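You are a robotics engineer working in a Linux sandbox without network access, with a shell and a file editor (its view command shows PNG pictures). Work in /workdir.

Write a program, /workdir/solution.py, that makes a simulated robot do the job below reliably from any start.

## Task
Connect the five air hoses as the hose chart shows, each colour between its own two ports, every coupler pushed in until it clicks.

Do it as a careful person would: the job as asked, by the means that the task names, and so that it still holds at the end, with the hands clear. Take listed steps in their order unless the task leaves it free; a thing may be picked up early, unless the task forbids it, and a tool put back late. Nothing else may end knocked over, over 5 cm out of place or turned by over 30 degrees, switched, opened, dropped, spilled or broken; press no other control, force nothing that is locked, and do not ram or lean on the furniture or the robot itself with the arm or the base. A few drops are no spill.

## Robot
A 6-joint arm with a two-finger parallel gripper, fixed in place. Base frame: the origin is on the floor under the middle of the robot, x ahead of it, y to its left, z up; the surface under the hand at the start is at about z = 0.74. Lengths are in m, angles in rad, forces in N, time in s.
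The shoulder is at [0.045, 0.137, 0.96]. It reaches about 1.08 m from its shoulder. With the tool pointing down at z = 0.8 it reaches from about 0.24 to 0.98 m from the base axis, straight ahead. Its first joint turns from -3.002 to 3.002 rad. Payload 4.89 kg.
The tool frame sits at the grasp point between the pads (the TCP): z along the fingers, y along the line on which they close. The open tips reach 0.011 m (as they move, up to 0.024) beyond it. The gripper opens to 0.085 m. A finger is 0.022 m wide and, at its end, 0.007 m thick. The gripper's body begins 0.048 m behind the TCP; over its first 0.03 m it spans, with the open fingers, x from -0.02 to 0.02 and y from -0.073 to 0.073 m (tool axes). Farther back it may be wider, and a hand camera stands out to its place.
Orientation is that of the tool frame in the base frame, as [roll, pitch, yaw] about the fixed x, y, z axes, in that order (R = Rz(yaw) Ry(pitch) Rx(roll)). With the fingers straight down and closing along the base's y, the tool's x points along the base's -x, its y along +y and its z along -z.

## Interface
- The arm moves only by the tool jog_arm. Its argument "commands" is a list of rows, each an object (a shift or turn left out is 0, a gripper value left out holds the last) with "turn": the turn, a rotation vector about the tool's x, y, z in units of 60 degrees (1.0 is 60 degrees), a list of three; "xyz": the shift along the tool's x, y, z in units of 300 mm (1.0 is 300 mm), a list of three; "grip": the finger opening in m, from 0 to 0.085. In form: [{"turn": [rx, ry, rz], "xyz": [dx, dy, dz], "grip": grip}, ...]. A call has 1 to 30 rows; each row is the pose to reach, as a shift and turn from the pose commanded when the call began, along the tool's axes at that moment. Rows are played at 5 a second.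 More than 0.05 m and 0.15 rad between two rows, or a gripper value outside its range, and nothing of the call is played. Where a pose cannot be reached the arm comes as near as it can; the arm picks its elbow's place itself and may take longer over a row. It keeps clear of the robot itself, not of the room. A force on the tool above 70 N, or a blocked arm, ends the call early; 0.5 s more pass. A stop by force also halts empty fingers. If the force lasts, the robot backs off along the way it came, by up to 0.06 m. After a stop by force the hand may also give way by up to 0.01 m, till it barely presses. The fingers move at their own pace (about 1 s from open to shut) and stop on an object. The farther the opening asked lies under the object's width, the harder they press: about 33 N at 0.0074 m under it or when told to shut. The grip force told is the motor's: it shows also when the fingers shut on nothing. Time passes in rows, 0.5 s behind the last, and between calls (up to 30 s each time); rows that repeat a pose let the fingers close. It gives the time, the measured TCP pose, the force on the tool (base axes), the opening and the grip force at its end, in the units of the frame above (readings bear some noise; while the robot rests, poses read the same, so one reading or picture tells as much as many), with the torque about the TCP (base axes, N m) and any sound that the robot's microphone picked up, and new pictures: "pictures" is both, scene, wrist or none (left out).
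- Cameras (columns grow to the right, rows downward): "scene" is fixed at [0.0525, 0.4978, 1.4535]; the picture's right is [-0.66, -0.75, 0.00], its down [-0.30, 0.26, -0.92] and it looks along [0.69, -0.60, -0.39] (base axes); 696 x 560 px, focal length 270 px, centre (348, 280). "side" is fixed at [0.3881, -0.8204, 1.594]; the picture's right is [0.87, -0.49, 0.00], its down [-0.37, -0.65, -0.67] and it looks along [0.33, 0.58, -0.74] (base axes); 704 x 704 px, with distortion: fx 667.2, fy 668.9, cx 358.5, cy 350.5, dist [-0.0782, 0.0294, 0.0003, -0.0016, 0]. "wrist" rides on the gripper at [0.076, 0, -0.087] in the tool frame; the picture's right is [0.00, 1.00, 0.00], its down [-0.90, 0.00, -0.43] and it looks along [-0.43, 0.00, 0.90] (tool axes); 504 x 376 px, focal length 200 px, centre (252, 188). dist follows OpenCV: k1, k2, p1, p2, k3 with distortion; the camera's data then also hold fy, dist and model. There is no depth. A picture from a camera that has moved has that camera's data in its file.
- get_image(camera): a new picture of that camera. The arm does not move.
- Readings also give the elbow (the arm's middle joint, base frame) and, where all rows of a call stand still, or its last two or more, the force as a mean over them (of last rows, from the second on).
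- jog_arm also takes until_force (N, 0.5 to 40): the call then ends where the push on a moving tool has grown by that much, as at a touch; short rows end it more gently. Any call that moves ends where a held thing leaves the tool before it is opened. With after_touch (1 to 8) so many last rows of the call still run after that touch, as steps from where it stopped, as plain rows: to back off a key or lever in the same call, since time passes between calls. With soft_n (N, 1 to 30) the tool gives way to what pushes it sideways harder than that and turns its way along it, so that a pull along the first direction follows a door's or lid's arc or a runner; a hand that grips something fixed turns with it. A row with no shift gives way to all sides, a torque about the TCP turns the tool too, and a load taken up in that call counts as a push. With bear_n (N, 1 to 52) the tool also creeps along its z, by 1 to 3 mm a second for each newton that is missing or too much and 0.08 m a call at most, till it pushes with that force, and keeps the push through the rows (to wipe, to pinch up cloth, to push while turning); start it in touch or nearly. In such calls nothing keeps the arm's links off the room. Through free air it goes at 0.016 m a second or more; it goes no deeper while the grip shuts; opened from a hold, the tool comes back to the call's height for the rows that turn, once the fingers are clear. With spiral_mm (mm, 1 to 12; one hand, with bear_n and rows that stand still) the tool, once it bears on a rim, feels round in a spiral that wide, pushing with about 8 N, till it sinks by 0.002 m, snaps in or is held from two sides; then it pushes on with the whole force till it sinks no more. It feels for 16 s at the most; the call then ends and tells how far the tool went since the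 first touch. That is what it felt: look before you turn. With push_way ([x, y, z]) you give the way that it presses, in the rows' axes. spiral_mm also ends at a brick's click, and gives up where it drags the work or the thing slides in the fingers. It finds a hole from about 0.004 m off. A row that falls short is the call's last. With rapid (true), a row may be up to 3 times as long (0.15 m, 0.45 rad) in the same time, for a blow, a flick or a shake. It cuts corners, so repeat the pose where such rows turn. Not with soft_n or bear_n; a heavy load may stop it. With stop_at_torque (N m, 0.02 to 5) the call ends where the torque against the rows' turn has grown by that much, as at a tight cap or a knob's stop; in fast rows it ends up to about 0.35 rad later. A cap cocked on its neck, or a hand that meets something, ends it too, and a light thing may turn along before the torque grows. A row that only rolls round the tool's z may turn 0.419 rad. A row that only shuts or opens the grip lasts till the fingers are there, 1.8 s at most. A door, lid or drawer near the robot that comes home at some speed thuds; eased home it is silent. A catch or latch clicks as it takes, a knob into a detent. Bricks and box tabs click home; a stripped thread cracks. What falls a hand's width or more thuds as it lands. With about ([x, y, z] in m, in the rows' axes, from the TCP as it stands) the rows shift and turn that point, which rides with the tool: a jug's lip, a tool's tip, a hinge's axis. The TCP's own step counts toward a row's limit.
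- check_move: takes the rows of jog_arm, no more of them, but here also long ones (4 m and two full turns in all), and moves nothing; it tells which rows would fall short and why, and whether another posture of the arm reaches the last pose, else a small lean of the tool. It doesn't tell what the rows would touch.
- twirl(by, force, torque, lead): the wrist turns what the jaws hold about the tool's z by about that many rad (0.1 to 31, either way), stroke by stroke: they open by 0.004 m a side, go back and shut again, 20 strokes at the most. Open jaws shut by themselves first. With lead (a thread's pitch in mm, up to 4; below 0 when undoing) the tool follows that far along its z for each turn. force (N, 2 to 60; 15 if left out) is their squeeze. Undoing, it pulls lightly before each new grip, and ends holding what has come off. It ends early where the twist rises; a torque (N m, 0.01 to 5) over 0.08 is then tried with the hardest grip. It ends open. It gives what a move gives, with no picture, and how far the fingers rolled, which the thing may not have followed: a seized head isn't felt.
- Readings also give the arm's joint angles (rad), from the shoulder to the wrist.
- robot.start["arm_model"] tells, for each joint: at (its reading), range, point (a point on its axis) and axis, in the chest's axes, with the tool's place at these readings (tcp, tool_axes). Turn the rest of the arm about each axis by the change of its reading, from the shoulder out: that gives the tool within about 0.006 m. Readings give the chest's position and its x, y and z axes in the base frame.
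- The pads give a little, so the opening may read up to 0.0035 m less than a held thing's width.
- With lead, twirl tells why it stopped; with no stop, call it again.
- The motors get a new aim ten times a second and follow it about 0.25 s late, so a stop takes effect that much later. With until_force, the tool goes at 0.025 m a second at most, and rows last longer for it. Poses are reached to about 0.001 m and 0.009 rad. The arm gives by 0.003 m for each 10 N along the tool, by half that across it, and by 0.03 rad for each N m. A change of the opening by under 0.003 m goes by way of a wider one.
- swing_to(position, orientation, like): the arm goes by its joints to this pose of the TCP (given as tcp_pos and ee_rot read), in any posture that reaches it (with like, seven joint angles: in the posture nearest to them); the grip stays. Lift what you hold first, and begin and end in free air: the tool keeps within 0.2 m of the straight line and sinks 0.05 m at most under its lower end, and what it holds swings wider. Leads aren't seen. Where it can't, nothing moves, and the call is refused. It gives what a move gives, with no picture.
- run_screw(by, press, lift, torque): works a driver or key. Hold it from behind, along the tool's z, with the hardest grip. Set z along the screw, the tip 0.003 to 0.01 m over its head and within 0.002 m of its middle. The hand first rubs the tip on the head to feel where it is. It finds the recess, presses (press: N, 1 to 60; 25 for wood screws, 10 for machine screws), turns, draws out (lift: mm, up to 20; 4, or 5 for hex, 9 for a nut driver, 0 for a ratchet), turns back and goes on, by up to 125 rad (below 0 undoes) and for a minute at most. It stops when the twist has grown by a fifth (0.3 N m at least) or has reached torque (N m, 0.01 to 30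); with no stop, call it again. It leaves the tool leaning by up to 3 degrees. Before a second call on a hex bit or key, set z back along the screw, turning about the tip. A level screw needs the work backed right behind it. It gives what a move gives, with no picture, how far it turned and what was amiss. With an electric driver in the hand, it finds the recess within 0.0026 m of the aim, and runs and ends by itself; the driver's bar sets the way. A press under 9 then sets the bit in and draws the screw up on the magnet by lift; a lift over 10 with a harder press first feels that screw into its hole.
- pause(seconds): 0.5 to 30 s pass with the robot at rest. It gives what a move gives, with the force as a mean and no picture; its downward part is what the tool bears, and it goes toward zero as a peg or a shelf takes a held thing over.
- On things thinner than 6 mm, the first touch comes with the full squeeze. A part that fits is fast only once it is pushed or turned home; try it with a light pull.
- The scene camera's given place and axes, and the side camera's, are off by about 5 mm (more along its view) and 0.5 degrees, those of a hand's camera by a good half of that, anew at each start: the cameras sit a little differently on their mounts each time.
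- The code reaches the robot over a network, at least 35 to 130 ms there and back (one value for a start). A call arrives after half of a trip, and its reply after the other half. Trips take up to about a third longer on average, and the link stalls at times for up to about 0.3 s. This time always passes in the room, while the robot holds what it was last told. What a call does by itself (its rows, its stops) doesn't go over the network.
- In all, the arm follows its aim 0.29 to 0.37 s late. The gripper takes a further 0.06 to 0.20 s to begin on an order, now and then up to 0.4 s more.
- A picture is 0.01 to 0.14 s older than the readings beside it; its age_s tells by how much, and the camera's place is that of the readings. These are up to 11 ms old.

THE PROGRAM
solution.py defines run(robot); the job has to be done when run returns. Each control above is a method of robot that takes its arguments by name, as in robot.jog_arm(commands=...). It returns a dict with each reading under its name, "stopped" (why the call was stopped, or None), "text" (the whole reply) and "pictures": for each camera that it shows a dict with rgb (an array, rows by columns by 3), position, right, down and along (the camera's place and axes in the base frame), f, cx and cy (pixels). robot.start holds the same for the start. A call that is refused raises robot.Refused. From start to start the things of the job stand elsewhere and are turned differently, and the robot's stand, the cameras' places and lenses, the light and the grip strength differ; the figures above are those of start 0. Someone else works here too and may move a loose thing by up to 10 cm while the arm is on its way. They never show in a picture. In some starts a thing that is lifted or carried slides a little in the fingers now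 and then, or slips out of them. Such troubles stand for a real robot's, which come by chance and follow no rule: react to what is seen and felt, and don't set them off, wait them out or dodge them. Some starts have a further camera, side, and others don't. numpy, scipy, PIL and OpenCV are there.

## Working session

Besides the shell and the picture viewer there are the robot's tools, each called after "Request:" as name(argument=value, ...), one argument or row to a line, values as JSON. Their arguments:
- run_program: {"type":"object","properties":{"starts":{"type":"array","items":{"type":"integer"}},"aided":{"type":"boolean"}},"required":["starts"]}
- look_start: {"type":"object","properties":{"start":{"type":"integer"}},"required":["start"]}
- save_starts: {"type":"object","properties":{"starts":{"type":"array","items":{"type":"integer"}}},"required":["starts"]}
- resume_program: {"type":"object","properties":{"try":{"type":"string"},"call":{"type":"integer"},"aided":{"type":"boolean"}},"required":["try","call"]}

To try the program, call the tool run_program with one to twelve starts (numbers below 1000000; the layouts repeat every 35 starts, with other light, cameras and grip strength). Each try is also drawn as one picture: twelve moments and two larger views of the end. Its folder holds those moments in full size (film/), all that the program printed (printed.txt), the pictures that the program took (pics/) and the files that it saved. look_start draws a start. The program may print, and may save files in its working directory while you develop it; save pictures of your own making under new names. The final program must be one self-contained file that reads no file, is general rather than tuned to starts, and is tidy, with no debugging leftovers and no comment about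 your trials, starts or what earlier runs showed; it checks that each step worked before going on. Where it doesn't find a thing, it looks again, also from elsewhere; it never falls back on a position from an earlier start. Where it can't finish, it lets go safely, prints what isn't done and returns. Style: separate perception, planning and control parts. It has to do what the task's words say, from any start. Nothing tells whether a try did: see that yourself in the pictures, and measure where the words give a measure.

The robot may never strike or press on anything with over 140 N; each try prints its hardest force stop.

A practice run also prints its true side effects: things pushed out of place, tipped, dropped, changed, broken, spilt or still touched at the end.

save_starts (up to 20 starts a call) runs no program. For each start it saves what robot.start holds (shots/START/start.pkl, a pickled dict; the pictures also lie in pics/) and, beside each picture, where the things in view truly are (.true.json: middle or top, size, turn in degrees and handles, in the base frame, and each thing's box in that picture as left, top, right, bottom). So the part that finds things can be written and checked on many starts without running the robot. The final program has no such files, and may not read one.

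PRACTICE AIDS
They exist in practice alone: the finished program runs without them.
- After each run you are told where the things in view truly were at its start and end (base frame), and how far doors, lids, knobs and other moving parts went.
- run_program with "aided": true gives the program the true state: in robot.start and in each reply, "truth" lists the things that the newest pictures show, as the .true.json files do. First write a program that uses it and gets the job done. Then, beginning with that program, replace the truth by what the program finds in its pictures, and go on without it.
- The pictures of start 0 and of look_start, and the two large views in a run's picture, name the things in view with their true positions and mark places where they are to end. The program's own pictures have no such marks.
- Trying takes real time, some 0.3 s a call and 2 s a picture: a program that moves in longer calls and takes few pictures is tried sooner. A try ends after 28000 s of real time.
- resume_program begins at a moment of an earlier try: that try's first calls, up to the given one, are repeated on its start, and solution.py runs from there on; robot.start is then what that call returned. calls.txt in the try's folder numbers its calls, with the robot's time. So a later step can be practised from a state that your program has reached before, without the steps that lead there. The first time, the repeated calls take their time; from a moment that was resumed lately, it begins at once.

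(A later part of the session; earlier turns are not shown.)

```bash
cd /workdir; cat src/80_job.py
```

```text
class Setback(Exception):
    """A step did not work; the job goes on from a new look."""


class Job:
    TRIES, TOWS = 12, 6

    def __init__(self, robot):
        self.arm, self.refused = Arm(robot), robot.Refused
        self.scene = self.planner = self.held = None
        self.hints, self.surveys = {}, 0
        self.tries, self.tows, self.misses = Counter(), Counter(), Counter()

    # ---- Looking ---------------------------------------------------------------------

    def look_from(self, eye, target, heading=0.0):
        """A view from high up, taken before the scene is known."""
        arm = self.arm
        inward = unit((arm.kinematics.shoulder - eye) * [1, 1, 0])
        for pull in sorted(np.arange(-0.2, 0.5, 0.01), key=abs):
            pose = aim_camera(arm.camera_in_tool, eye + pull * inward, target, heading)
            if arm.kinematics.reaches(pose):
                arm.move(pose)
                break
        return arm.look()

    def set_up(self):
        """Finds the rig, calibrates the camera on its ports and reads the chart."""
        for x, y in ((0.6, -0.2), (0.55, 0.0), (0.5, -0.35), (0.7, -0.1), (0.4, -0.1), (0.6, 0.25)):
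            view = self.look_from(np.array([x, y, 1.22]), np.array([x + 0.06, y, NOMINAL_TABLE]))
            self.arm.mount.white = table_colour(view)
            rough = find_rig(view)
            rig = rough and calibrate([self.look_from(rough.to_base(eye), rough.to_base(target), heading)
                                       for eye, target, heading in CALIBRATION_VIEWS], rough, self.arm.mount)
            if rig:
                break
        else:
            raise Setback("the row of valves and cylinders was not found")
        for eye, target in CHART_VIEWS:
            view = self.look_from(rig.to_base(eye), rig.to_base(target))
            chart = find_chart(view, rig.table)
            wiring = chart and read_chart(view, chart)
            if wiring:
                self.scene = Scene(rig, chart, wiring)
                self.planner = Planner(self.arm.kinematics, self.arm.camera_in_tool, self.scene)
                return
        raise Setback("the hose chart could not be read")

    def look(self):
        view = self.arm.look()
        view.mask(self.scene.rig, self.scene.chart)
        return view

    def look_round(self, poses):
        return [self.look() for pose in poses if self.go(pose)]

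    def survey(self):
        """Looks over the whole table; gives the views and the centre lines of the loose hoses."""
        scene, lines = self.scene, {}
        self.surveys += 1
        views = self.look_round(self.planner.survey_views(0.03 * (self.surveys % 3 - 1)))
        for colour, points in lying_hoses(views, scene.rig).items() if len(views) > 1 else ():
            line = None if scene.ends_in(colour) else centre_line(points)
            if line is not None:
                lines[colour] = line
                scene.note_line(colour, line, points)
        return views, lines

    def check_chart(self):
        """Makes sure where the chart stands before the hand works near it."""
        scene = self.scene
        for eye, target in CHART_VIEWS:
            if self.go(self.planner.view_pose(scene.rig.to_base(eye), scene.rig.to_base(target))):
                chart = find_chart(self.arm.look(), scene.rig.table)
                if chart:
                    scene.chart = chart
                    return

    def note_cloud(self, views, colour, middle, reach):
        """Renews that part of a hose's cloud which lies within reach of the middle."""
        scene = self.scene
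        old, new = scene.clouds[colour], hose_cloud(views, colour, scene.rig, scene.chart, middle, reach)
        scene.clouds[colour] = np.r_[new, old[np.linalg.norm(old - middle, axis=1) >= reach]]
        return new

    def free_couplers(self, views, colour, cloud, allowance=0.0):
        seated = [self.scene.seated_coupler(colour, port) for port in self.scene.ends_in(colour)]
        return [coupler for coupler in find_couplers(views, colour, cloud, allowance)
                if all(apart(coupler, other) > 0.012 for other in seated)]

    def inspect(self, expected):
        """Looks closely at where a coupler is expected; gives the views and the coupler."""
        colour, place = expected.colour, behind_tip(expected, GRIP_AT)
        views = self.look_round(self.planner.views_round(place, 0.2, 4, 0.2 * self.tries[colour]))
        clouds = {other: self.note_cloud(views, other, place, 0.12) for other in filter(self.scene.ends_out, COLOURS)}
        found = [coupler if coupler.axis @ expected.axis > 0 else fit_coupler(views, flipped(coupler))
                 for coupler in self.free_couplers(views, colour, clouds[colour])]
        found = list(filter(is_sure, found + [fit_coupler(views, expected)]))
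        if not found:
            raise Setback("the coupler is not where it was expected")
        best = max(found, key=lambda coupler: coupler.score - 2 * apart(coupler, expected))
        return views, settle(best, self.scene.rig.table)

    # ---- Moving ----------------------------------------------------------------------

    def go(self, goal, opening=TRAVEL_OPENING):
        """Takes the empty hand to a pose; False if there is none, no way, or the arm was stopped."""
        route = goal and self.planner.route(self.arm.pose, goal, opening)
        return bool(route) and self.arm.move(*route, grip=opening)

    def carry(self, *goals, step=0.022):
        done = self.arm.move(*goals, step=step)
        if self.arm.opening < 0.009:
            self.held = None
            raise Setback("the coupler slipped out of the fingers")
        if not done:
            raise Setback("the arm was stopped while it carried a coupler")

    def carry_round(self, goal, allowed=None):
        route = self.planner.route(self.arm.pose, goal, HOLD_OPENING, self.held, allowed)
        if route is None:
            raise Setback("there is no way on with the coupler")
        self.carry(*route)

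    def leave_port(self, held, port):
        """Opens the fingers a little and draws them out to the front of the row."""
        arm, self.held = self.arm, None
        arm.set_grip(RELEASE_OPENING)
        arm.move(self.planner.off_port(held, port), self.planner.before_port(held, port), step=0.015)

    def recover(self):
        """Sets down what the hand holds and frees the fingers."""
        arm, rig = self.arm, self.scene.rig
        if self.held and in_base(arm.pose, self.held).tip[2] > rig.table + 0.05:
            u, v, _ = rig.to_rig(in_base(arm.pose, self.held).tip)
            low = upright_pose(self.held, rig.to_base((u, min(v, -FRONT), 0.015)), -across(UP, arm.pose.R[:, 2]))
            arm.move(*self.planner.route(arm.pose, low, HOLD_OPENING, self.held) or [], step=0.022)
        self.held = None
        if arm.opening < 0.02 or arm.pose.p[2] < rig.table + 0.06:
            arm.set_grip(max(arm.opening, RELEASE_OPENING))
            ways = [moved(arm.pose, 0.045 * way) for way in (-arm.pose.R[:, 2], across(arm.pose.R[:, 1]))]
            gaps = self.planner.room(ways, RELEASE_OPENING, self.scene.hoses()).solid
            arm.move(ways[np.minimum(gaps, 0.004).argmax()], step=0.015)

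    # ---- Towing ----------------------------------------------------------------------

    def pinch(self, tow):
        """Shuts the fingers on a lying hose or its coupler, from above."""
        arm, colour = self.arm, tow.colour
        self.tows[colour] += 1
        self.scene.tried[colour].append(tow.point)
        if not self.go(moved(tow.pose, 0.05 * UP), pinch_opening(tow.radius)):
            raise Setback("the hose cannot be pinched")
        offset = hose_offset(self.look(), colour, tow.point, unit(np.cross(UP, tow.pose.R[:, 1])), tow.radius)
        if offset is None:
            raise Setback("the hose is not where it was")
        arm.reach(moved(tow.pose, offset + 0.016 * UP))
        arm.shift(-0.0162 * UP, step=0.002, until_force=5)
        if arm.pose.p[2] > tow.pose.p[2] + 0.0065:
            raise Setback("a finger came down on something")
        arm.set_grip(0.0)
        if not -0.004 < arm.opening - 2 * tow.radius < 0.0028:
            raise Setback("the fingers did not shut on the hose alone")

    def tow(self, tow):
        """Draws a lying hose along the planned path; if it catches on something, it is set down there."""
        arm = self.arm
        self.pinch(tow)
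        if not arm.move(*tow.path, step=0.02, until_force=12):
            arm.shift(min(tow.path[-1].p[2] - arm.pose.p[2], 0) * UP, step=0.01, until_force=5)
        arm.set_grip(TRAVEL_OPENING)
        arm.shift(0.05 * UP, step=0.02)

    # ---- One end of a hose -----------------------------------------------------------

    def pick(self, views, coupler):
        """Grips the coupler and lifts it a little."""
        arm = self.arm
        grasp = next((grasp for grasp in self.planner.grasps(coupler)[:4]
                      if self.go(moved(grasp.pose, 0.04 * grasp.way_in), grasp.opening)), None)
        if grasp is None:
            raise Setback("there is no way to the coupler")
        view = self.look()
        seen = settle(fit_coupler(views + [view], coupler), self.scene.rig.table)
        if not is_sure(seen._replace(score=match(view, seen)), 0.05) or apart(seen, coupler) > 0.004:
            raise Setback("the coupler is not where it was")
        pose = moved(grasp.pose, behind_tip(seen, GRIP_AT) - behind_tip(coupler, GRIP_AT))
        arm.reach(moved(pose, 0.016 * grasp.way_in))
        arm.shift(-0.016 * grasp.way_in, step=0.004, until_force=6)
        if (arm.pose.p - pose.p) @ grasp.way_in > 0.003:
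            raise Setback("a finger came down on something")
        if not self.shut_on_coupler():
            raise Setback("the fingers did not shut on the coupler")
        held = in_tool(arm.pose, seen)
        self.held = held._replace(tip=held.tip * [1, 0, 1], axis=unit(held.axis * [1, 0, 1]))
        self.carry(moved(arm.pose, 0.03 * grasp.way_in))

    def shut_on_coupler(self):
        self.arm.set_grip(0.0)
        return 0.012 < self.arm.opening < 0.0178

    def lay_down(self, lay):
        """Lifts the hose till it hangs, and lets its other end down on the spot."""
        rising, falling = self.planner.laying(self.held, lay, self.arm.pose)
        if not rising:
            raise Setback("the hose cannot be lifted clear")
        self.carry_round(rising[0])
        self.carry(*rising[1:])
        self.arm.rest(1.0)
        self.carry(*falling)

    def check_hold(self, limit):
        """Notes if the camera shows that the coupler has slid in the fingers by more than the limit."""
        seen = fit_held(self.look(), self.held)
        slid = np.linalg.norm(seen.tip - self.held.tip) > limit or seen.axis @ self.held.axis < np.cos(40 * limit)
        if slid and is_sure(seen):
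            self.held = seen._replace(tip=seen.tip * [1, 0, 1], axis=unit(seen.axis * [1, 0, 1]))

    def plug(self, port):
        """Brings the coupler in from the front, pushes it in till it clicks and tries it with a light pull."""
        arm, above = self.arm, self.planner.above_port
        for limit in (0.005, 0.005, 0.001, 0.001):
            self.carry(above(self.held, port, 0.014), step=0.012)
            self.check_hold(limit)
            arm.reach(above(self.held, port, 0.0015))
            clicks = arm.clicks
            arm.feel_in()
            if arm.clicks == clicks and in_base(arm.pose, self.held).tip[2] < self.scene.rig.ports[port, 2] - 0.004:
                self.push_from_higher_up()
            if arm.clicks > clicks and arm.is_held_down():
                self.scene.seated.add(port)
                return self.leave_port(self.held, port)
            arm.ease()
            arm.shift(0.014 * UP, step=0.003)
        self.carry(above(self.held, port, 0.025), self.planner.before_port(self.held, port))
        raise Setback("the coupler did not click in")

    def push_from_higher_up(self):
        """For a coupler that is stuck in its port: lets it right itself, takes a higher grip and pushes."""
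        arm = self.arm
        arm.ease()
        arm.set_grip(0.017)
        if self.held.tip @ self.held.axis < 0.036:
            arm.shift(0.002 * UP)
            self.held = self.held._replace(tip=self.held.tip + 0.002 * self.held.axis)
        arm.set_grip(0.0)
        arm.shift(-0.015 * UP, step=0.003, until_force=22)

    def plug_first_end(self, lay):
        colour, scene = self.held.colour, self.scene
        scene.tried[colour].append(lay.spot)
        self.lay_down(lay)
        scene.clouds[colour] = scene.half_arch(lay.port, lay.spot)
        self.plug(lay.port)
        onward = across(UP, lay.spot - scene.nut(lay.port))
        drawn_in = 0.7 * (lay.out - 0.08) * scene.rig.back
        self.hints[colour], self.misses[colour] = Coupler(colour, lay.spot + drawn_in, unit(onward - 0.5 * UP), 1.0), 0

    def grip_in_port(self, colour, port, lift):
        """Grips a coupler that stands in its port; False if there is none."""
        held = usual_hold(colour)
        if not self.go(self.planner.before_port(held, port), RELEASE_OPENING):
            raise Setback("there is no way to the port")
        pose = self.planner.above_port(held, port, lift - SEATED_DEPTH)
        self.arm.move(self.planner.off_port(held, port), pose, step=0.006, until_force=6)
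        self.held = held if self.shut_on_coupler() else None
        if self.arm.opening < 0.009:
            self.scene.seated.discard(port)
        if self.held is None:
            self.leave_port(held, port)
        return self.held is not None

    # ---- The hoses -------------------------------------------------------------------

    def begin_hose(self, colour, views, line):
        """Plugs in the handier end of a loose hose, or first draws an end out into the open."""
        scene, options = self.scene, []
        for way in (line, line[::-1]):
            guess = end_coupler(colour, way, scene.rig.table)
            fit = fit_coupler(views, guess)
            coupler = settle(fit, scene.rig.table) if is_sure(fit) and apart(fit, guess) < 0.01 else guess
            doubt = (5 * (bool(scene.seated) and scene.is_far_in(coupler.tip)) + 0.7 * (not begins_with_coupler(way, scene.clouds[colour]))
                     + 0.45 * scene.times_tried(colour, coupler.tip))
            options += [(grasp.cost + doubt, self.planner.lay(coupler).cost, coupler)
                        for grasp in self.planner.grasps(coupler)[:1]]
        grasp_cost, _, coupler = min(options, key=lambda option: option[0] + option[1], default=(np.inf, 0, None))
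        plan = self.planner.loosen if scene.is_far_in(line) else self.planner.spread
        tow = grasp_cost > 1.0 and self.tows[colour] < self.TOWS and plan(colour, line)
        if tow:
            return self.tow(tow)
        self.tries[colour] += 1
        if coupler is None:
            raise Setback("no coupler can be gripped")
        scene.tried[colour].append(coupler.tip)
        views, coupler = self.inspect(coupler)
        lay = self.planner.lay(coupler)
        self.pick(views, coupler)
        return self.plug_first_end(lay)

    def finish_hose(self, colour):
        """Plugs in the second end; if that lies out of reach, the hose is laid anew."""
        scene = self.scene
        self.tries[colour] += 1
        (first,), (second,) = scene.ends_in(colour), scene.ends_out(colour)
        expected = self.misses[colour] < 3 and (self.hints.pop(colour, None) or self.find_second_end(colour))
        self.misses[colour] = (self.misses[colour] + 1) % 4
        if expected:
            self.pick(*self.inspect(expected))
            self.carry_round(self.planner.before_port(self.held, second), self.planner.on_leash(self.held, self.arm.pose))
            self.plug(second)
        elif self.grip_in_port(colour, first, 0.0):
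            scene.seated.discard(first)
            self.carry(moved(self.arm.pose, 0.03 * UP), step=0.003)
            self.carry(self.planner.before_port(self.held, first))
            self.plug_first_end(min((self.planner.lay_at(colour, first, out) for out in LAY_LINES), key=by_cost))

    def find_second_end(self, colour):
        """The free coupler of a begun hose, if it can be gripped in front of the row."""
        (views, _), anchor = self.survey(), self.scene.nut(self.scene.ends_in(colour)[0])
        cloud = self.note_cloud(views, colour, anchor, HOSE_LENGTH[colour] + 0.08)
        for coupler in self.free_couplers(views, colour, cloud, 0.25):
            coupler = coupler if coupler.axis @ (coupler.tip - anchor) > 0 else flipped(coupler)
            if not self.scene.is_behind_row(coupler.tip) and self.planner.grasps(settle(coupler, self.scene.rig.table)):
                return coupler
        return None

    def step(self, colours):
        """Does the next thing for the unfinished hoses.

        Standing hoses bar the way to the back of the row. So of those that lie there, the one for the
        row's far end is connected first of all, after the others have been fetched.
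        """
        scene, planner = self.scene, self.planner
        for colour in filter(scene.ends_in, colours):
            return self.finish_hose(colour)
        if self.surveys and not scene.seated:
            self.check_chart()
        views, lines = self.survey()
        for colour in colours:
            if colour not in lines:
                self.tries[colour] += 4
                raise Setback("a hose is not to be seen")
        for colour in filter(scene.caught.__contains__, colours):
            tow = self.tows[colour] < self.TOWS and planner.unthread(colour, lines[colour])
            if tow:
                return self.tow(tow)
            self.tries[colour] += 4
            raise Setback("a hose is caught under the chart")
        far_in = [colour for colour in colours if scene.is_far_in(lines[colour]) and self.tows[colour] < self.TOWS]
        first = max(colours, key=scene.wiring.get)
        if first in far_in and not scene.seated and self.tries[first] + self.tows[first] < 5:
            far_in.remove(first)
            colours = [first]
        for plan, colour in product((planner.fetch, planner.loosen), far_in[::-1]):
            tow = plan(colour, lines[colour])
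            if tow:
                return self.tow(tow)
        return self.begin_hose(colours[0], views, lines[colours[0]])

    def check_seats(self):
        """Looks at every plugged coupler; notes those that are gone and presses home those that stand high."""
        scene, views = self.scene, self.look_round(self.planner.port_views())
        for colour in COLOURS:
            for port in scene.ends_in(colour):
                lift = seat_lift(views, scene.seated_coupler(colour, port))
                if lift == np.inf:
                    scene.seated.discard(port)
                elif lift > 0.0035:
                    self.attempt(self.press_home, colour, port, lift)

    def press_home(self, colour, port, lift):
        if self.grip_in_port(colour, port, lift):
            self.arm.shift(-0.015 * UP, step=0.003, until_force=22)
            if self.arm.is_held_down():
                self.leave_port(self.held, port)
            else:
                self.scene.seated.discard(port)
                self.plug(port)

    def attempt(self, action, *arguments):
        try:
            action(*arguments)
        except (Setback, self.refused):
            self.recover()

    def unfinished(self):
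        """The hoses still to be done; short ones first, as the longer ones arch over them."""
        return [colour for colour in sorted(COLOURS, key=HOSE_LENGTH.get)
                if self.scene.ends_out(colour) and self.tries[colour] < self.TRIES]

    def run(self):
        self.set_up()
        scene = self.scene
        for _ in range(3):
            while self.unfinished():
                self.attempt(self.step, self.unfinished())
            self.attempt(self.check_seats)
            if not self.unfinished():
                break
        self.go(self.planner.view_pose(scene.rig.to_base((0.3, -0.3, 0.45)), scene.rig.to_base((0.3, 0, 0.05))))
        for colour in COLOURS:
            for port in scene.ends_out(colour):
                print(f"Not done: the {colour} hose is not connected to {PORT_NAMES[port]}.")


def run(robot):
    try:
        Job(robot).run()
    except Setback as setback:
        print(f"Not done: no hose is connected, as {setback}.")
```

```bash
cd /workdir; cat src/55_plan.py
```

```text
Grasp = namedtuple("Grasp", "cost coupler pose opening way_in")
Lay = namedtuple("Lay", "cost port out spot")
Tow = namedtuple("Tow", "cost colour point radius pose path")
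Gaps = namedtuple("Gaps", "solid wall hose")

TRAVEL_OPENING, HOLD_OPENING, RELEASE_OPENING = 0.028, 0.015, 0.024
SLANTS = np.radians([50, 60, 40, 32])

# In the rig's frame: the line in front of the row from which ports are approached, the lane behind
# the row, and for hoses fetched from there, where the leading end is put and which way it points.
FRONT, LANE, ROW_END = 0.105, 0.11, -0.17
LAY_LINES = (FRONT, 0.135, 0.165)
PARKING = {"yellow": ((-0.175, -0.085), (0, -1)), "red": ((-0.165, 0.11), (-1, 0)), "black": ((-0.17, 0.16), (-1, 0))}

# Eye and target in the rig's frame, and the hand's heading.
CALIBRATION_VIEWS = (((0.11, -0.04, 0.22), (0.11, 0, 0.056), 0.0), ((0.25, 0, 0.22), (0.33, 0, 0.056), -1.5),
                     ((0.36, -0.13, 0.16), (0.36, 0, 0.056), 0.0), ((0.53, -0.03, 0.22), (0.53, 0, 0.056), 0.0),
                     ((0.44, 0, 0.22), (0.36, 0, 0.056), 1.3))
CHART_VIEWS = [((u, v, w), (0.125 + u / 2, 0.32, 0.13))
               for u, v, w in ((0.25, -0.1, 0.4), (0.1, -0.02, 0.36), (0.42, -0.02, 0.36), (0.25, 0.03, 0.33))]

by_cost = attrgetter("cost")


def grip_pose(coupler, side, slant, depth):
    """The tool pose that comes at the coupler from the side, at a slant, and leaves its nipple free.

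    The pads' deepest corner passes the coupler's axis by depth. At a steep slant their
    other corner lies beside the nipple, and has to stay above the port's ring.
    """
    axis = coupler.axis
    z, x = np.cos(slant) * axis - np.sin(slant) * side, np.sin(slant) * axis + np.cos(slant) * side
    corner = behind_tip(coupler, (0.0125 if slant > 1 else 0.0095) + 0.022 * np.sin(slant)) - depth * side
    return Pose(corner - finger_reach(HOLD_OPENING) * z + 0.011 * x, np.array([x, np.cross(z, x), z]).T)


def usual_hold(colour, slant=SLANTS[0]):
    """A coupler's pose in the tool frame under a full grip."""
    coupler = Coupler(colour, np.zeros(3), -UP, 1.0)
    return in_tool(grip_pose(coupler, across(UP), slant, 0.009), coupler)


def upright_pose(held, tip, side, tilt=np.zeros(3)):
    """The tool pose that stands the held coupler at tip, with the hand to that side."""
    hand_side = across(held.axis, np.array([0.0, 0.0, -1.0]))
    frame = np.array([held.axis, hand_side, np.cross(held.axis, hand_side)])
    R = turn(tilt) @ np.array([-UP, side, np.cross(-UP, side)]).T @ frame
    return Pose(tip - R @ held.tip, R)


def pinch_opening(radius):
    return round(2 * radius + 0.013, 3)


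def pinch_pose(point, way, radius, pitch=0.0, roll=0.0):
    """The tool pose with the finger tips either side of a lying hose or coupler that runs that way."""
    R = np.array([way, np.cross(-UP, way), -UP]).T @ turn([0, pitch, 0]) @ turn([roll, 0, 0])
    opening = pinch_opening(radius)
    corner = np.array([-0.011 * np.sign(pitch), 0, finger_reach(opening)])
    sink = radius if radius == HOSE_RADIUS else 0.0005 + 0.008 * abs(pitch)
    return Pose(point - R @ corner + (abs(roll) * (opening / 2 + 0.0077) - sink) * UP, R)


def finger_tips(pose, opening):
    balls = hand_balls(opening)
    return pose.p + balls[balls[:, 3] == 0, :3] @ pose.R.T


class Planner:
    """Finds poses and ways for the hand that keep clear of the scene."""

    def __init__(self, kinematics, camera_in_tool, scene):
        self.kinematics, self.camera_in_tool, self.scene = kinematics, camera_in_tool, scene

    # ---- Free ways -------------------------------------------------------------------

    def room(self, poses, opening, hoses, held=None):
        """For each pose, the gaps to anything solid (-1 out of reach), to standing and to lying hoses."""
        balls = hand_balls(opening)
        if held is not None:
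            balls = np.r_[balls, np.c_[behind_tip(held, [0.003, 0.008, 0.018, 0.03]), [0.003, 0.003, 0.008, 0.008]]]
        postures = [self.kinematics.posture(pose) for pose in poses]
        gaps = np.full((3, len(poses)), -1.0)
        able = [i for i, (_, slack) in enumerate(postures) if slack > 0]
        if able:
            elbow, end, bend, centre = np.array([postures[i][0] for i in able]).transpose(1, 0, 2)
            links = np.stack([centre, bend, (bend + end) / 2, end, 0.75 * end + 0.25 * elbow], axis=1)
            points = np.concatenate([[poses[i].p + balls[:, :3] @ poses[i].R.T for i in able], links], axis=1)
            distances = np.array([np.minimum(self.scene.distance(points), points[..., 2] - self.scene.rig.table + 0.002),
                                  self.scene.wall_distance(points), hoses.query(points, distance_upper_bound=0.08)[0]])
            gaps[:, able] = (distances - np.r_[balls[:, 3], [0.055] * links.shape[1]]).min(axis=2)
        return Gaps(*gaps)

    def back_in_reach(self, pose, opening, hoses, held):
        """For a pose at a limit of the arm: a pose near it that is free and in reach, or None."""
        ways = unit(np.array([way for way in product((0, 1, -1), (0, 1, -1), (1, 0)) if any(way)]))
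        poses = list(filter(self.kinematics.reaches, [moved(pose, far * way) for far in (0.015, 0.03, 0.06) for way in ways]))
        return poses[np.minimum(self.room(poses, opening, hoses, held).solid, 0.003).argmax()] if poses else None

    def route(self, start, goal, opening, held=None, allowed=None):
        """The waypoints of the best way from start to goal, or None."""
        (along, back, _), hoses = self.scene.rig.axes.T, self.scene.hoses(held and held.colour)
        if not self.kinematics.reaches(start):
            inside = self.back_in_reach(start, opening, hoses, held)
            rest = inside and self.route(inside, goal, opening, held, allowed)
            return rest and [inside] + rest
        end_gaps = np.clip(self.room([start, goal], opening, hoses, held)[:2], [[-0.003], [-0.2]], 0.02)

        def exits(pose):
            steps = [0.05 * UP, 0.12 * UP, 0.2 * UP, 0.3 * UP, -0.08 * pose.R[:, 2], -0.16 * pose.R[:, 2],
                     0.04 * UP - 0.06 * back, 0.12 * UP - 0.12 * back, 0.28 * UP - 0.12 * back,
                     0.06 * UP - 0.1 * along, 0.06 * UP + 0.1 * along, 0.25 * UP - 0.12 * along]
            return [pose] + [moved(pose, step) for step in steps]

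        @lru_cache(None)
        def leg(i, j):
            if i == j:
                return 0.0
            poses = self.kinematics.between(stops[i], stops[j], 0.012)
            gaps = self.room(poses, opening, hoses, held)
            away = np.linalg.norm([pose.p for pose in poses] - np.array([start.p, goal.p])[:, None], axis=2)
            margins = np.minimum(0.02, (end_gaps[..., None] - 0.002 + [[[0.12]], [[0.3]]] * away).min(axis=1))
            if np.any(gaps[:2] < margins) or (allowed and not all(map(allowed, poses))):
                return np.inf
            return length(i, j) + 3 * np.clip(0.015 - gaps.hose, 0, 0.04).sum()

        def length(i, j):
            return np.linalg.norm(stops[i].p - stops[j].p)

        stops = exits(start) + exits(goal)
        last = len(stops) // 2
        best_cost, best = np.inf, None
        for least, i, j in sorted((length(0, i) + length(i, j) + length(j, last), i, j)
                                  for i in range(last) for j in range(last, len(stops))):
            if least > best_cost - 0.02:
                break
            cost = leg(0, i) + leg(j, last)
            if cost + length(i, j) < best_cost and cost + leg(i, j) < best_cost:
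                best_cost, best = cost + leg(i, j), [stops[k] for k in (i, j) if k not in (0, last)] + [goal]
        return best

    # ---- Places to look from ---------------------------------------------------------

    def first_clear(self, poses):
        gaps = np.min(self.room(poses, TRAVEL_OPENING, self.scene.hoses()), axis=0)
        return next((pose for pose, gap in zip(poses, gaps) if gap > 0.02), None)

    def view_pose(self, eye, target):
        """A clear pose that looks at the target from eye, or from as near to it as it can; or None."""
        inward = unit((self.kinematics.shoulder - eye) * [1, 1, 0])
        return self.first_clear([aim_camera(self.camera_in_tool, eye + pull * inward, target)
                                 for pull in sorted(np.arange(-0.2, 0.4, 0.02), key=abs)])

    def survey_views(self, shift):
        """Poses high over the table that between them show all of it."""
        rig, columns = self.scene.rig, shift + np.array([-0.06, 0.28, 0.62])
        return [self.view_pose(rig.to_base((u, v, 0.43)), rig.to_base((u, aim, 0)))
                for v, aim, order in ((-0.2, -0.06, -1), (0.14, 0.04, 1)) for u in columns[::order]]

    def views_round(self, target, distance, count, twist):
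        """Clear poses that see the target from well-spread sides."""
        ways = [UP] + [turn(UP * (around + twist)) @ [np.sin(lean), 0, np.cos(lean)]
                       for lean in (0.35, 0.62) for around in np.arange(12) * np.pi / 6]
        options = [(way, reach, heading) for way in ways for reach in (distance, distance + 0.08, distance + 0.16)
                   if self.scene.rig.first_hit(target + reach * way, -way[None])[0] > reach - 0.012
                   for heading in (0.0, -1.2, 1.2)]
        poses = [aim_camera(self.camera_in_tool, target + reach * way, target, heading)
                 for way, reach, heading in options]
        gaps = np.min(self.room(poses, TRAVEL_OPENING, self.scene.hoses()), axis=0)
        options = [(way, 2.5 * reach + 0.1 * abs(heading), pose)
                   for (way, reach, heading), pose, gap in zip(options, poses, gaps) if gap > 0.02]
        chosen = []
        while options and len(chosen) < count:
            others = np.array([way for way, _, _ in chosen] or [UP])
            chosen.append(max(options, key=lambda e: np.linalg.norm(others - e[0], axis=1).min() - e[1]))
        chosen.sort(key=lambda e: np.arctan2(e[0][1], -e[0][0]))
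        return [pose for _, _, pose in chosen]

    def port_views(self):
        """Low poses in front of the row that show the couplers in the ports from the side."""
        rig = self.scene.rig
        offsets = [turn(UP * around) @ [0, -np.cos(rise), np.sin(rise)] * reach for rise, reach, around
                   in product((0.35, 0.55, 0.75, 1.0), (0.22, 0.28, 0.35), (0, 0.45, -0.45, 0.8, -0.8))]
        return [self.first_clear([aim_camera(self.camera_in_tool, rig.to_base(target + offset), rig.to_base(target))
                                  for offset in offsets])
                for target in np.array([(u, 0, 0.075) for u in (0.04, 0.22, 0.39, 0.57)])]

    # ---- Gripping a coupler ----------------------------------------------------------

    def grasps(self, coupler):
        """The ways to grip a coupler so that it can be plugged, the best first."""
        hoses, rated = self.scene.hoses(coupler.colour), []
        for grasp in sorted(self._grips_over_table(coupler), key=by_cost):
            if rated and grasp.cost > min(other.cost for other in rated) + 0.15:
                break
            way_in = [moved(grasp.pose, step * grasp.way_in) for step in (0, 0.006, 0.015, 0.028, 0.045)]
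            gaps = self.room(way_in, grasp.opening, hoses)
            if gaps.solid.min() < 0.0015 or gaps.wall.min() < -0.022:
                continue
            shut, tips = self.room(way_in[:3], HOLD_OPENING, hoses), finger_tips(grasp.pose, grasp.opening)
            if shut.solid.min() > 0.001:
                pinch = min(hoses.query(tips)[0].min(), shut.hose[0] if shut.hose[0] > 0 else 1)
                cost = (grasp.cost + 60 * max(0.008 - self.scene.distance(tips).min(), 0)
                        + 15 * max(0.01 - gaps.wall.min(), 0)
                        + 500 * max(0.004 - pinch, 0) + 4 * np.clip(0.008 - gaps.hose, 0, 0.04).sum())
                rated.append(grasp._replace(cost=cost))
        return sorted(rated, key=by_cost)

    def strain(self, held):
        """A cost for how near its limits the arm has to work to plug a coupler that it holds so."""
        rig = self.scene.rig
        tips = rig.ports[self.scene.ends_out(held.colour)] - 0.03 * rig.back - SEATED_DEPTH * UP
        return 15 * max([0] + [0.01 - self.kinematics.slack(upright_pose(held, tip, -rig.back)) for tip in tips])

    def _grips_over_table(self, coupler):
        rolls = np.radians(np.r_[-180:-20:10, -20:20:4, 20:180:10])
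        slants = {slant: 0.5 * abs(slant - SLANTS[0]) + self.strain(usual_hold(coupler.colour, slant)) for slant in SLANTS}
        for roll, slant, opening in product(rolls, slants, (TRAVEL_OPENING, 0.022)):
            side = turn(coupler.axis * roll) @ across(coupler.axis)
            pose, balls = grip_pose(coupler, side, slant, 0.0), hand_balls(opening)
            spare = (pose.p[2] + balls[:, :3] @ pose.R[2] - balls[:, 3]).min() - self.scene.rig.table - 0.0012
            depth = min(0.009, spare / max(side[2], 0.01))
            if depth >= 0.0035 and pose.R[2, 2] < -0.3:
                cost = (slants[slant] + 0.3 * abs(pose.R[2, 1]) + 40 * (TRAVEL_OPENING - opening)
                        + 200 * max(0.006 - depth, 0) + 20 * (0.009 - depth))
                for way_in in (across(pose.R[:, 1]), -pose.R[:, 2]):
                    yield Grasp(cost, coupler, moved(pose, -depth * side), opening, way_in)

    # ---- Towing a lying hose ---------------------------------------------------------

    def pinches(self, colour, line, costs):
        """The ways to pinch a hose by its leading coupler or further back, the best first, with their indices.

        A coupler is pinched by its upper half, so that the fingers stay above hoses beside it.
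        """
        scene, hoses, options = self.scene, self.scene.hoses(colour), []
        coupler = end_coupler(colour, line, scene.rig.table)
        places = [(index, line[index], unit(line[index - 3] - line[index + 3]), HOSE_RADIUS)
                  for index in range(12, len(line) - 12, 2)]
        if begins_with_coupler(line, scene.clouds[colour]):
            places.append((4, behind_tip(coupler, GRIP_AT), coupler.axis, BODY_RADIUS))
        for index, point, way, radius in places:
            tips = finger_tips(pinch_pose(point, way, radius), pinch_opening(radius))
            crowding = 0.009 - min(hoses.query(tips)[0].min(), hoses.query(line[index - 2:index + 3])[0].min() - 0.002)
            if crowding < 0.005 and costs[index] < np.inf:
                cost = (costs[index] + 120 * max(crowding, 0) + 50 * max(0.012 - scene.distance(tips).min(), 0)
                        + scene.times_tried(colour, point))
                rolls = (0, 0.08, -0.08) + (0.16, -0.16, 0.28, -0.28) * (radius == BODY_RADIUS)
                options += [(cost + 0.5 * abs(pitch) + 4 * abs(roll) + 0.02 * (sign < 0), index, point, sign * way,
                             radius, pitch, roll)
                            for sign, pitch, roll in product((1, -1), (0, 0.25, -0.25, 0.5, -0.5), rolls)]
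        for cost, index, point, way, radius, pitch, roll in sorted(options, key=lambda option: option[0]):
            yield index, Tow(cost, colour, point, radius, pinch_pose(point, way, radius, pitch, roll), None)

    def tow(self, colour, line, costs, path_of, least_gap=0.002):
        """The best pinch on the line whose path (by index and pose) keeps the gap, or None."""
        hoses = self.scene.hoses(colour)
        for index, tow in self.pinches(colour, line, costs):
            pose = tow.pose
            if np.min(self.room([pose, moved(pose, 0.05 * UP)], pinch_opening(tow.radius), hoses)[:2]) > 0.0015:
                path = path_of(index, pose)
                if path and np.min(self.room(self.kinematics.along([pose] + path), HOLD_OPENING, hoses)[:2]) > least_gap:
                    return tow._replace(path=path)
        return None

    def lead(self, colour, line, stops):
        """A tow that leads the end at which the line begins through stops: places and ways in the rig's frame."""
        rig, stubs, unseen = self.scene.rig, LINE_STEP * np.arange(len(line)), max(shortfall(colour, line) - 0.02, 0)

        def path_of(index, pose):
            lift, heading = (0.025 + 0.75 * stubs[index]) * UP, unit(line[0] - line[max(index, 7)])
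            path = [moved(pose, lift)]
            for place, way in stops:
                way = rig.axes[:, :2] @ way
                swing = turn(UP * np.arctan2(np.cross(heading, way)[2], heading @ way))
                end = rig.to_base((*place, HOSE_RADIUS)) - unseen * way
                path.append(Pose(end + swing @ (pose.p - line[0]) + lift, swing @ pose.R))
            return path + [moved(path[-1], 0.005 * UP - lift)]

        return self.tow(colour, line, np.where(stubs < 0.6 * stubs[-1], 8 * stubs, np.inf), path_of)

    def fetch(self, colour, line):
        """A tow along the lane behind the row and out past its end."""
        line = min(line, line[::-1], key=lambda way: self.scene.rig.to_rig(way[0])[0])
        u = self.scene.rig.to_rig(line[0])[0]
        lane = [((place, LANE), (-1, 0)) for place in (u - 0.06, ROW_END + 0.02) if ROW_END < place < u]
        return self.lead(colour, line, lane + [PARKING.get(colour, PARKING["black"])])

    def loosen(self, colour, line):
        """A short tow, by whatever part can be pinched, to the side that has more room."""
        hoses, back = self.scene.hoses(colour), self.scene.rig.back

        def room_at(way, point):
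            return min(hoses.query(point + way)[0], self.scene.distance((point + way)[None])[0] - 0.02)

        def path_of(index, pose):
            way = max((step * back for step in (0.04, -0.04, 0.07)), key=lambda way: room_at(way, line[index]))
            return [moved(pose, step) for step in (0.03 * UP, 0.03 * UP + way, 0.005 * UP + way)]

        along = self.scene.rig.to_rig(line)[:, 0]
        return self.tow(colour, line, 3 * (along - along.min()), path_of)

    def unthread(self, colour, line):
        """The next tow for a hose that is jammed in the fold between the chart's board and its base.

        The chart is so light that it follows any pull. So the end that comes out at its side is swung
        into line with the fold, and then levered out of it: the hand tilts, and holds the board's edge
        back with its knuckle. If that is out of reach, the corner is first drawn a little nearer.
        """
        chart = self.scene.chart
        out = chart.right * np.sign((line[chart.distance(line).argmin()] - chart.foot) @ chart.right)
        line = max(line, line[::-1], key=lambda way: way[0] @ out)
        x, y = np.array([out, chart.back]) @ (line - chart.foot - chart.HALF_WIDTH * out).T
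        fold = np.argmax((x < 0) & (y < 0))

        def swing(index, pose):
            spoke = line[index] - line[fold]
            angle = np.arctan2(spoke @ chart.back + 0.015, spoke @ out) * np.cross(chart.back, out)
            return [Pose(line[fold] + R @ (pose.p - line[fold]) + 0.005 * UP, R @ pose.R)
                    for R in turn(np.outer([0, 0.5, 1], angle))]

        def lever(index, pose):
            tip = line[index] + (0.01 - y[index]) * chart.back + 0.008 * UP
            path = [Pose(tip + way + R @ (pose.p - line[index]), R @ pose.R) for R, way in
                    ((turn(tilt * np.cross(out, UP)), (0.065 * np.sin(tilt)) * out + 0.008 * tilt * UP)
                     for tilt in (0, 0.3, 0.6, 0.85))]
            return pose.R[:, 0] @ out > 0 and path + [moved(path[-1], 0.01 * out - 0.03 * chart.back)]

        def draw(index, pose):
            return [moved(pose, 0.005 * UP - step * chart.back) for step in (0, 0.05)]

        outside, inside = np.where(x > 0.015, 0, np.inf), np.where(y < -0.015, -5 * x, np.inf)
        if y[np.argmax(x < 0.025)] > 0.02:
            tow = self.tow(colour, line, outside - 5 * x, swing)
        else:
            tow = self.tow(colour, line, outside + 40 * x + np.where(x < 0.04, 0, np.inf), lever, -0.1)
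        return tow or self.tow(colour, line, inside, draw)

    def spread(self, colour, line):
        """A tow that brings one end to open table in front of the row."""
        rig, hoses, tows = self.scene.rig, self.scene.hoses(colour), []
        for way in (line, line[::-1]):
            if self.scene.is_far_in(way[0]):
                continue
            u, sign = rig.to_rig(way[0])[0], np.sign((way[0] - way[-1]) @ rig.along)
            places = [(np.clip(u + sign * on, -0.25, 0.8), v) for on in (0.04, 0.1) for v in (-0.14, -0.1, -0.18)]
            place = max(places, key=lambda place: min(hoses.query(rig.to_base((*place, 0)))[0], 0.05))
            tows.append(self.lead(colour, way, [(place, (sign, 0))]))
        return min(filter(None, tows), key=by_cost, default=None)

    # ---- Bringing a coupler to its port ----------------------------------------------

    def lay_at(self, colour, port, out):
        """The cost and place of laying a hose from a port along the front of the row, so far out."""
        rig, other = self.scene.rig, sum(self.scene.wiring[colour]) - port
        onward = rig.along * np.sign(other - port)
        spot = rig.to_base((PORTS[port, 0], -out, 0.003)) + 0.85 * HOSE_LENGTH[colour] * onward
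        near = self.scene.hoses(colour).query([spot, spot - 0.025 * onward])[0].min()
        hemmed = self.scene.wall_distance(spot - 0.08 * onward + 0.15 * UP)
        under_arch = self.scene.wall_distance(self.scene.nut(other) + 0.1 * UP) < 0
        cost = (15 * max(0.035 - near, 0) + 3 * abs(out - LAY_LINES[int(other < port)]) + 6 * max(0.12 - hemmed, 0)
                + 0.3 * under_arch + 0.25 * self.scene.times_tried(colour, spot))
        return Lay(cost, port, out, spot)

    def lay(self, coupler):
        """For a hose's first coupler: its port, chosen so that the hose trails toward the other."""
        first, last = self.scene.wiring[coupler.colour]
        heading = coupler.axis @ self.scene.rig.along
        ports = [port for port, sign in ((last, -1), (first, 1)) if sign * heading < 0.75]
        return min((self.lay_at(coupler.colour, port, out) for port in ports for out in LAY_LINES), key=by_cost)

    def above_port(self, held, port, height):
        """The pose with the held coupler upright so high over the port, the hand where it has most room."""
        rig, hoses = self.scene.rig, self.scene.hoses(held.colour)
        headings = np.radians([0, -10, 10, -20, 20])
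        seats = [upright_pose(held, rig.ports[port] - SEATED_DEPTH * UP, turn(UP * heading) @ -rig.back)
                 for heading in headings]
        gaps = self.room(seats, RELEASE_OPENING, hoses).solid
        seat = seats[np.argmax(np.minimum(gaps, 0.003) - 0.004 * np.abs(headings))]
        return moved(seat, (SEATED_DEPTH + height) * UP)

    def off_port(self, held, port):
        """The pose with the open fingers just drawn off a coupler in its port."""
        seat = self.above_port(held, port, -SEATED_DEPTH)
        poses = [moved(seat, lift * UP - 0.035 * across(UP, seat.R[:, 2])) for lift in (0.008, 0.02, 0.032)]
        return next(filter(self.kinematics.reaches, poses), poses[-1])

    def from_best_side(self, held, port, path_of):
        """The path (by the side the hand is on) that leads on to the port with the least out of reach."""
        scene, above, best = self.scene, self.above_port(held, port, 0.014), (np.inf, None)
        away = UP * np.sign(2 * port - sum(scene.wiring[held.colour]))
        for heading in (0, 0.3, 0.6, -0.3, 0.9, -0.6, 1.2, -0.9):
            path = path_of(turn(away * heading) @ -scene.rig.back)
            misses = sum(not self.kinematics.reaches(pose) for pose in path[:1] + self.kinematics.along(path + [above]))
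            best = min(best, (misses, path), key=lambda option: option[0])
            if misses == 0:
                break
        return best[1]

    def before_port(self, held, port):
        """The pose from which the held coupler is brought in under the standing hoses."""
        tip = self.scene.rig.ports[port] + 0.025 * UP - FRONT * self.scene.rig.back
        return self.from_best_side(held, port, lambda side: [upright_pose(held, tip, side)])[0]

    def laying(self, held, lay, start):
        """Waypoints up from start till the hose hangs over its spot, and from there down to before the port."""
        rig, length = self.scene.rig, HOSE_LENGTH[held.colour]
        last = rig.ports[lay.port] + 0.025 * UP - lay.out * rig.back
        onward = rig.along * np.sign((lay.spot - last) @ rig.along)
        first = lay.spot - 0.115 * onward + (length - 0.055) * UP
        u, v, _ = rig.to_rig(in_base(start, held).tip)
        places = [(u, v)]
        if self.scene.is_behind_row(start.p) and not self.scene.seated:
            places = [(u - 0.1 * in_base(start, held).axis @ rig.along, min(v, LANE))]
        elif self.scene.is_behind_row(start.p) or u < 0:
            places += [(min(u, ROW_END), v), (min(u, ROW_END), -lay.out)]
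        tips = [rig.to_base((*place, length + 0.04)) for place in places] + [first + 0.09 * UP]
        tips += [last + (first - last) * [1 - np.sin(angle), 1 - np.sin(angle), np.cos(angle)]
                 for angle in np.linspace(0, np.pi / 2, 7)]
        leans = 0.7 * np.r_[np.ones(len(places) + 3), 0.9, 0.7, 0.4, 0.15, 0]
        path = self.from_best_side(held, lay.port, lambda side: [
            upright_pose(held, tip, side, lean * np.cross(UP, onward)) for tip, lean in zip(tips, leans)])
        return [list(filter(self.kinematics.reaches, part)) for part in (path[:-7], path[-7:])]

    def on_leash(self, held, start):
        """A test of poses: the held end stays near its hose's seated end, and in front of the row."""
        scene = self.scene
        anchor = scene.nut(scene.ends_in(held.colour)[0])

        def stretch(pose):
            return np.linalg.norm(behind_tip(in_base(pose, held), NUT_END) - anchor)

        longest = max(0.88 * HOSE_LENGTH[held.colour], stretch(start) + 0.012)
        return lambda pose: stretch(pose) < longest and not scene.is_behind_row(in_base(pose, held).tip)
```

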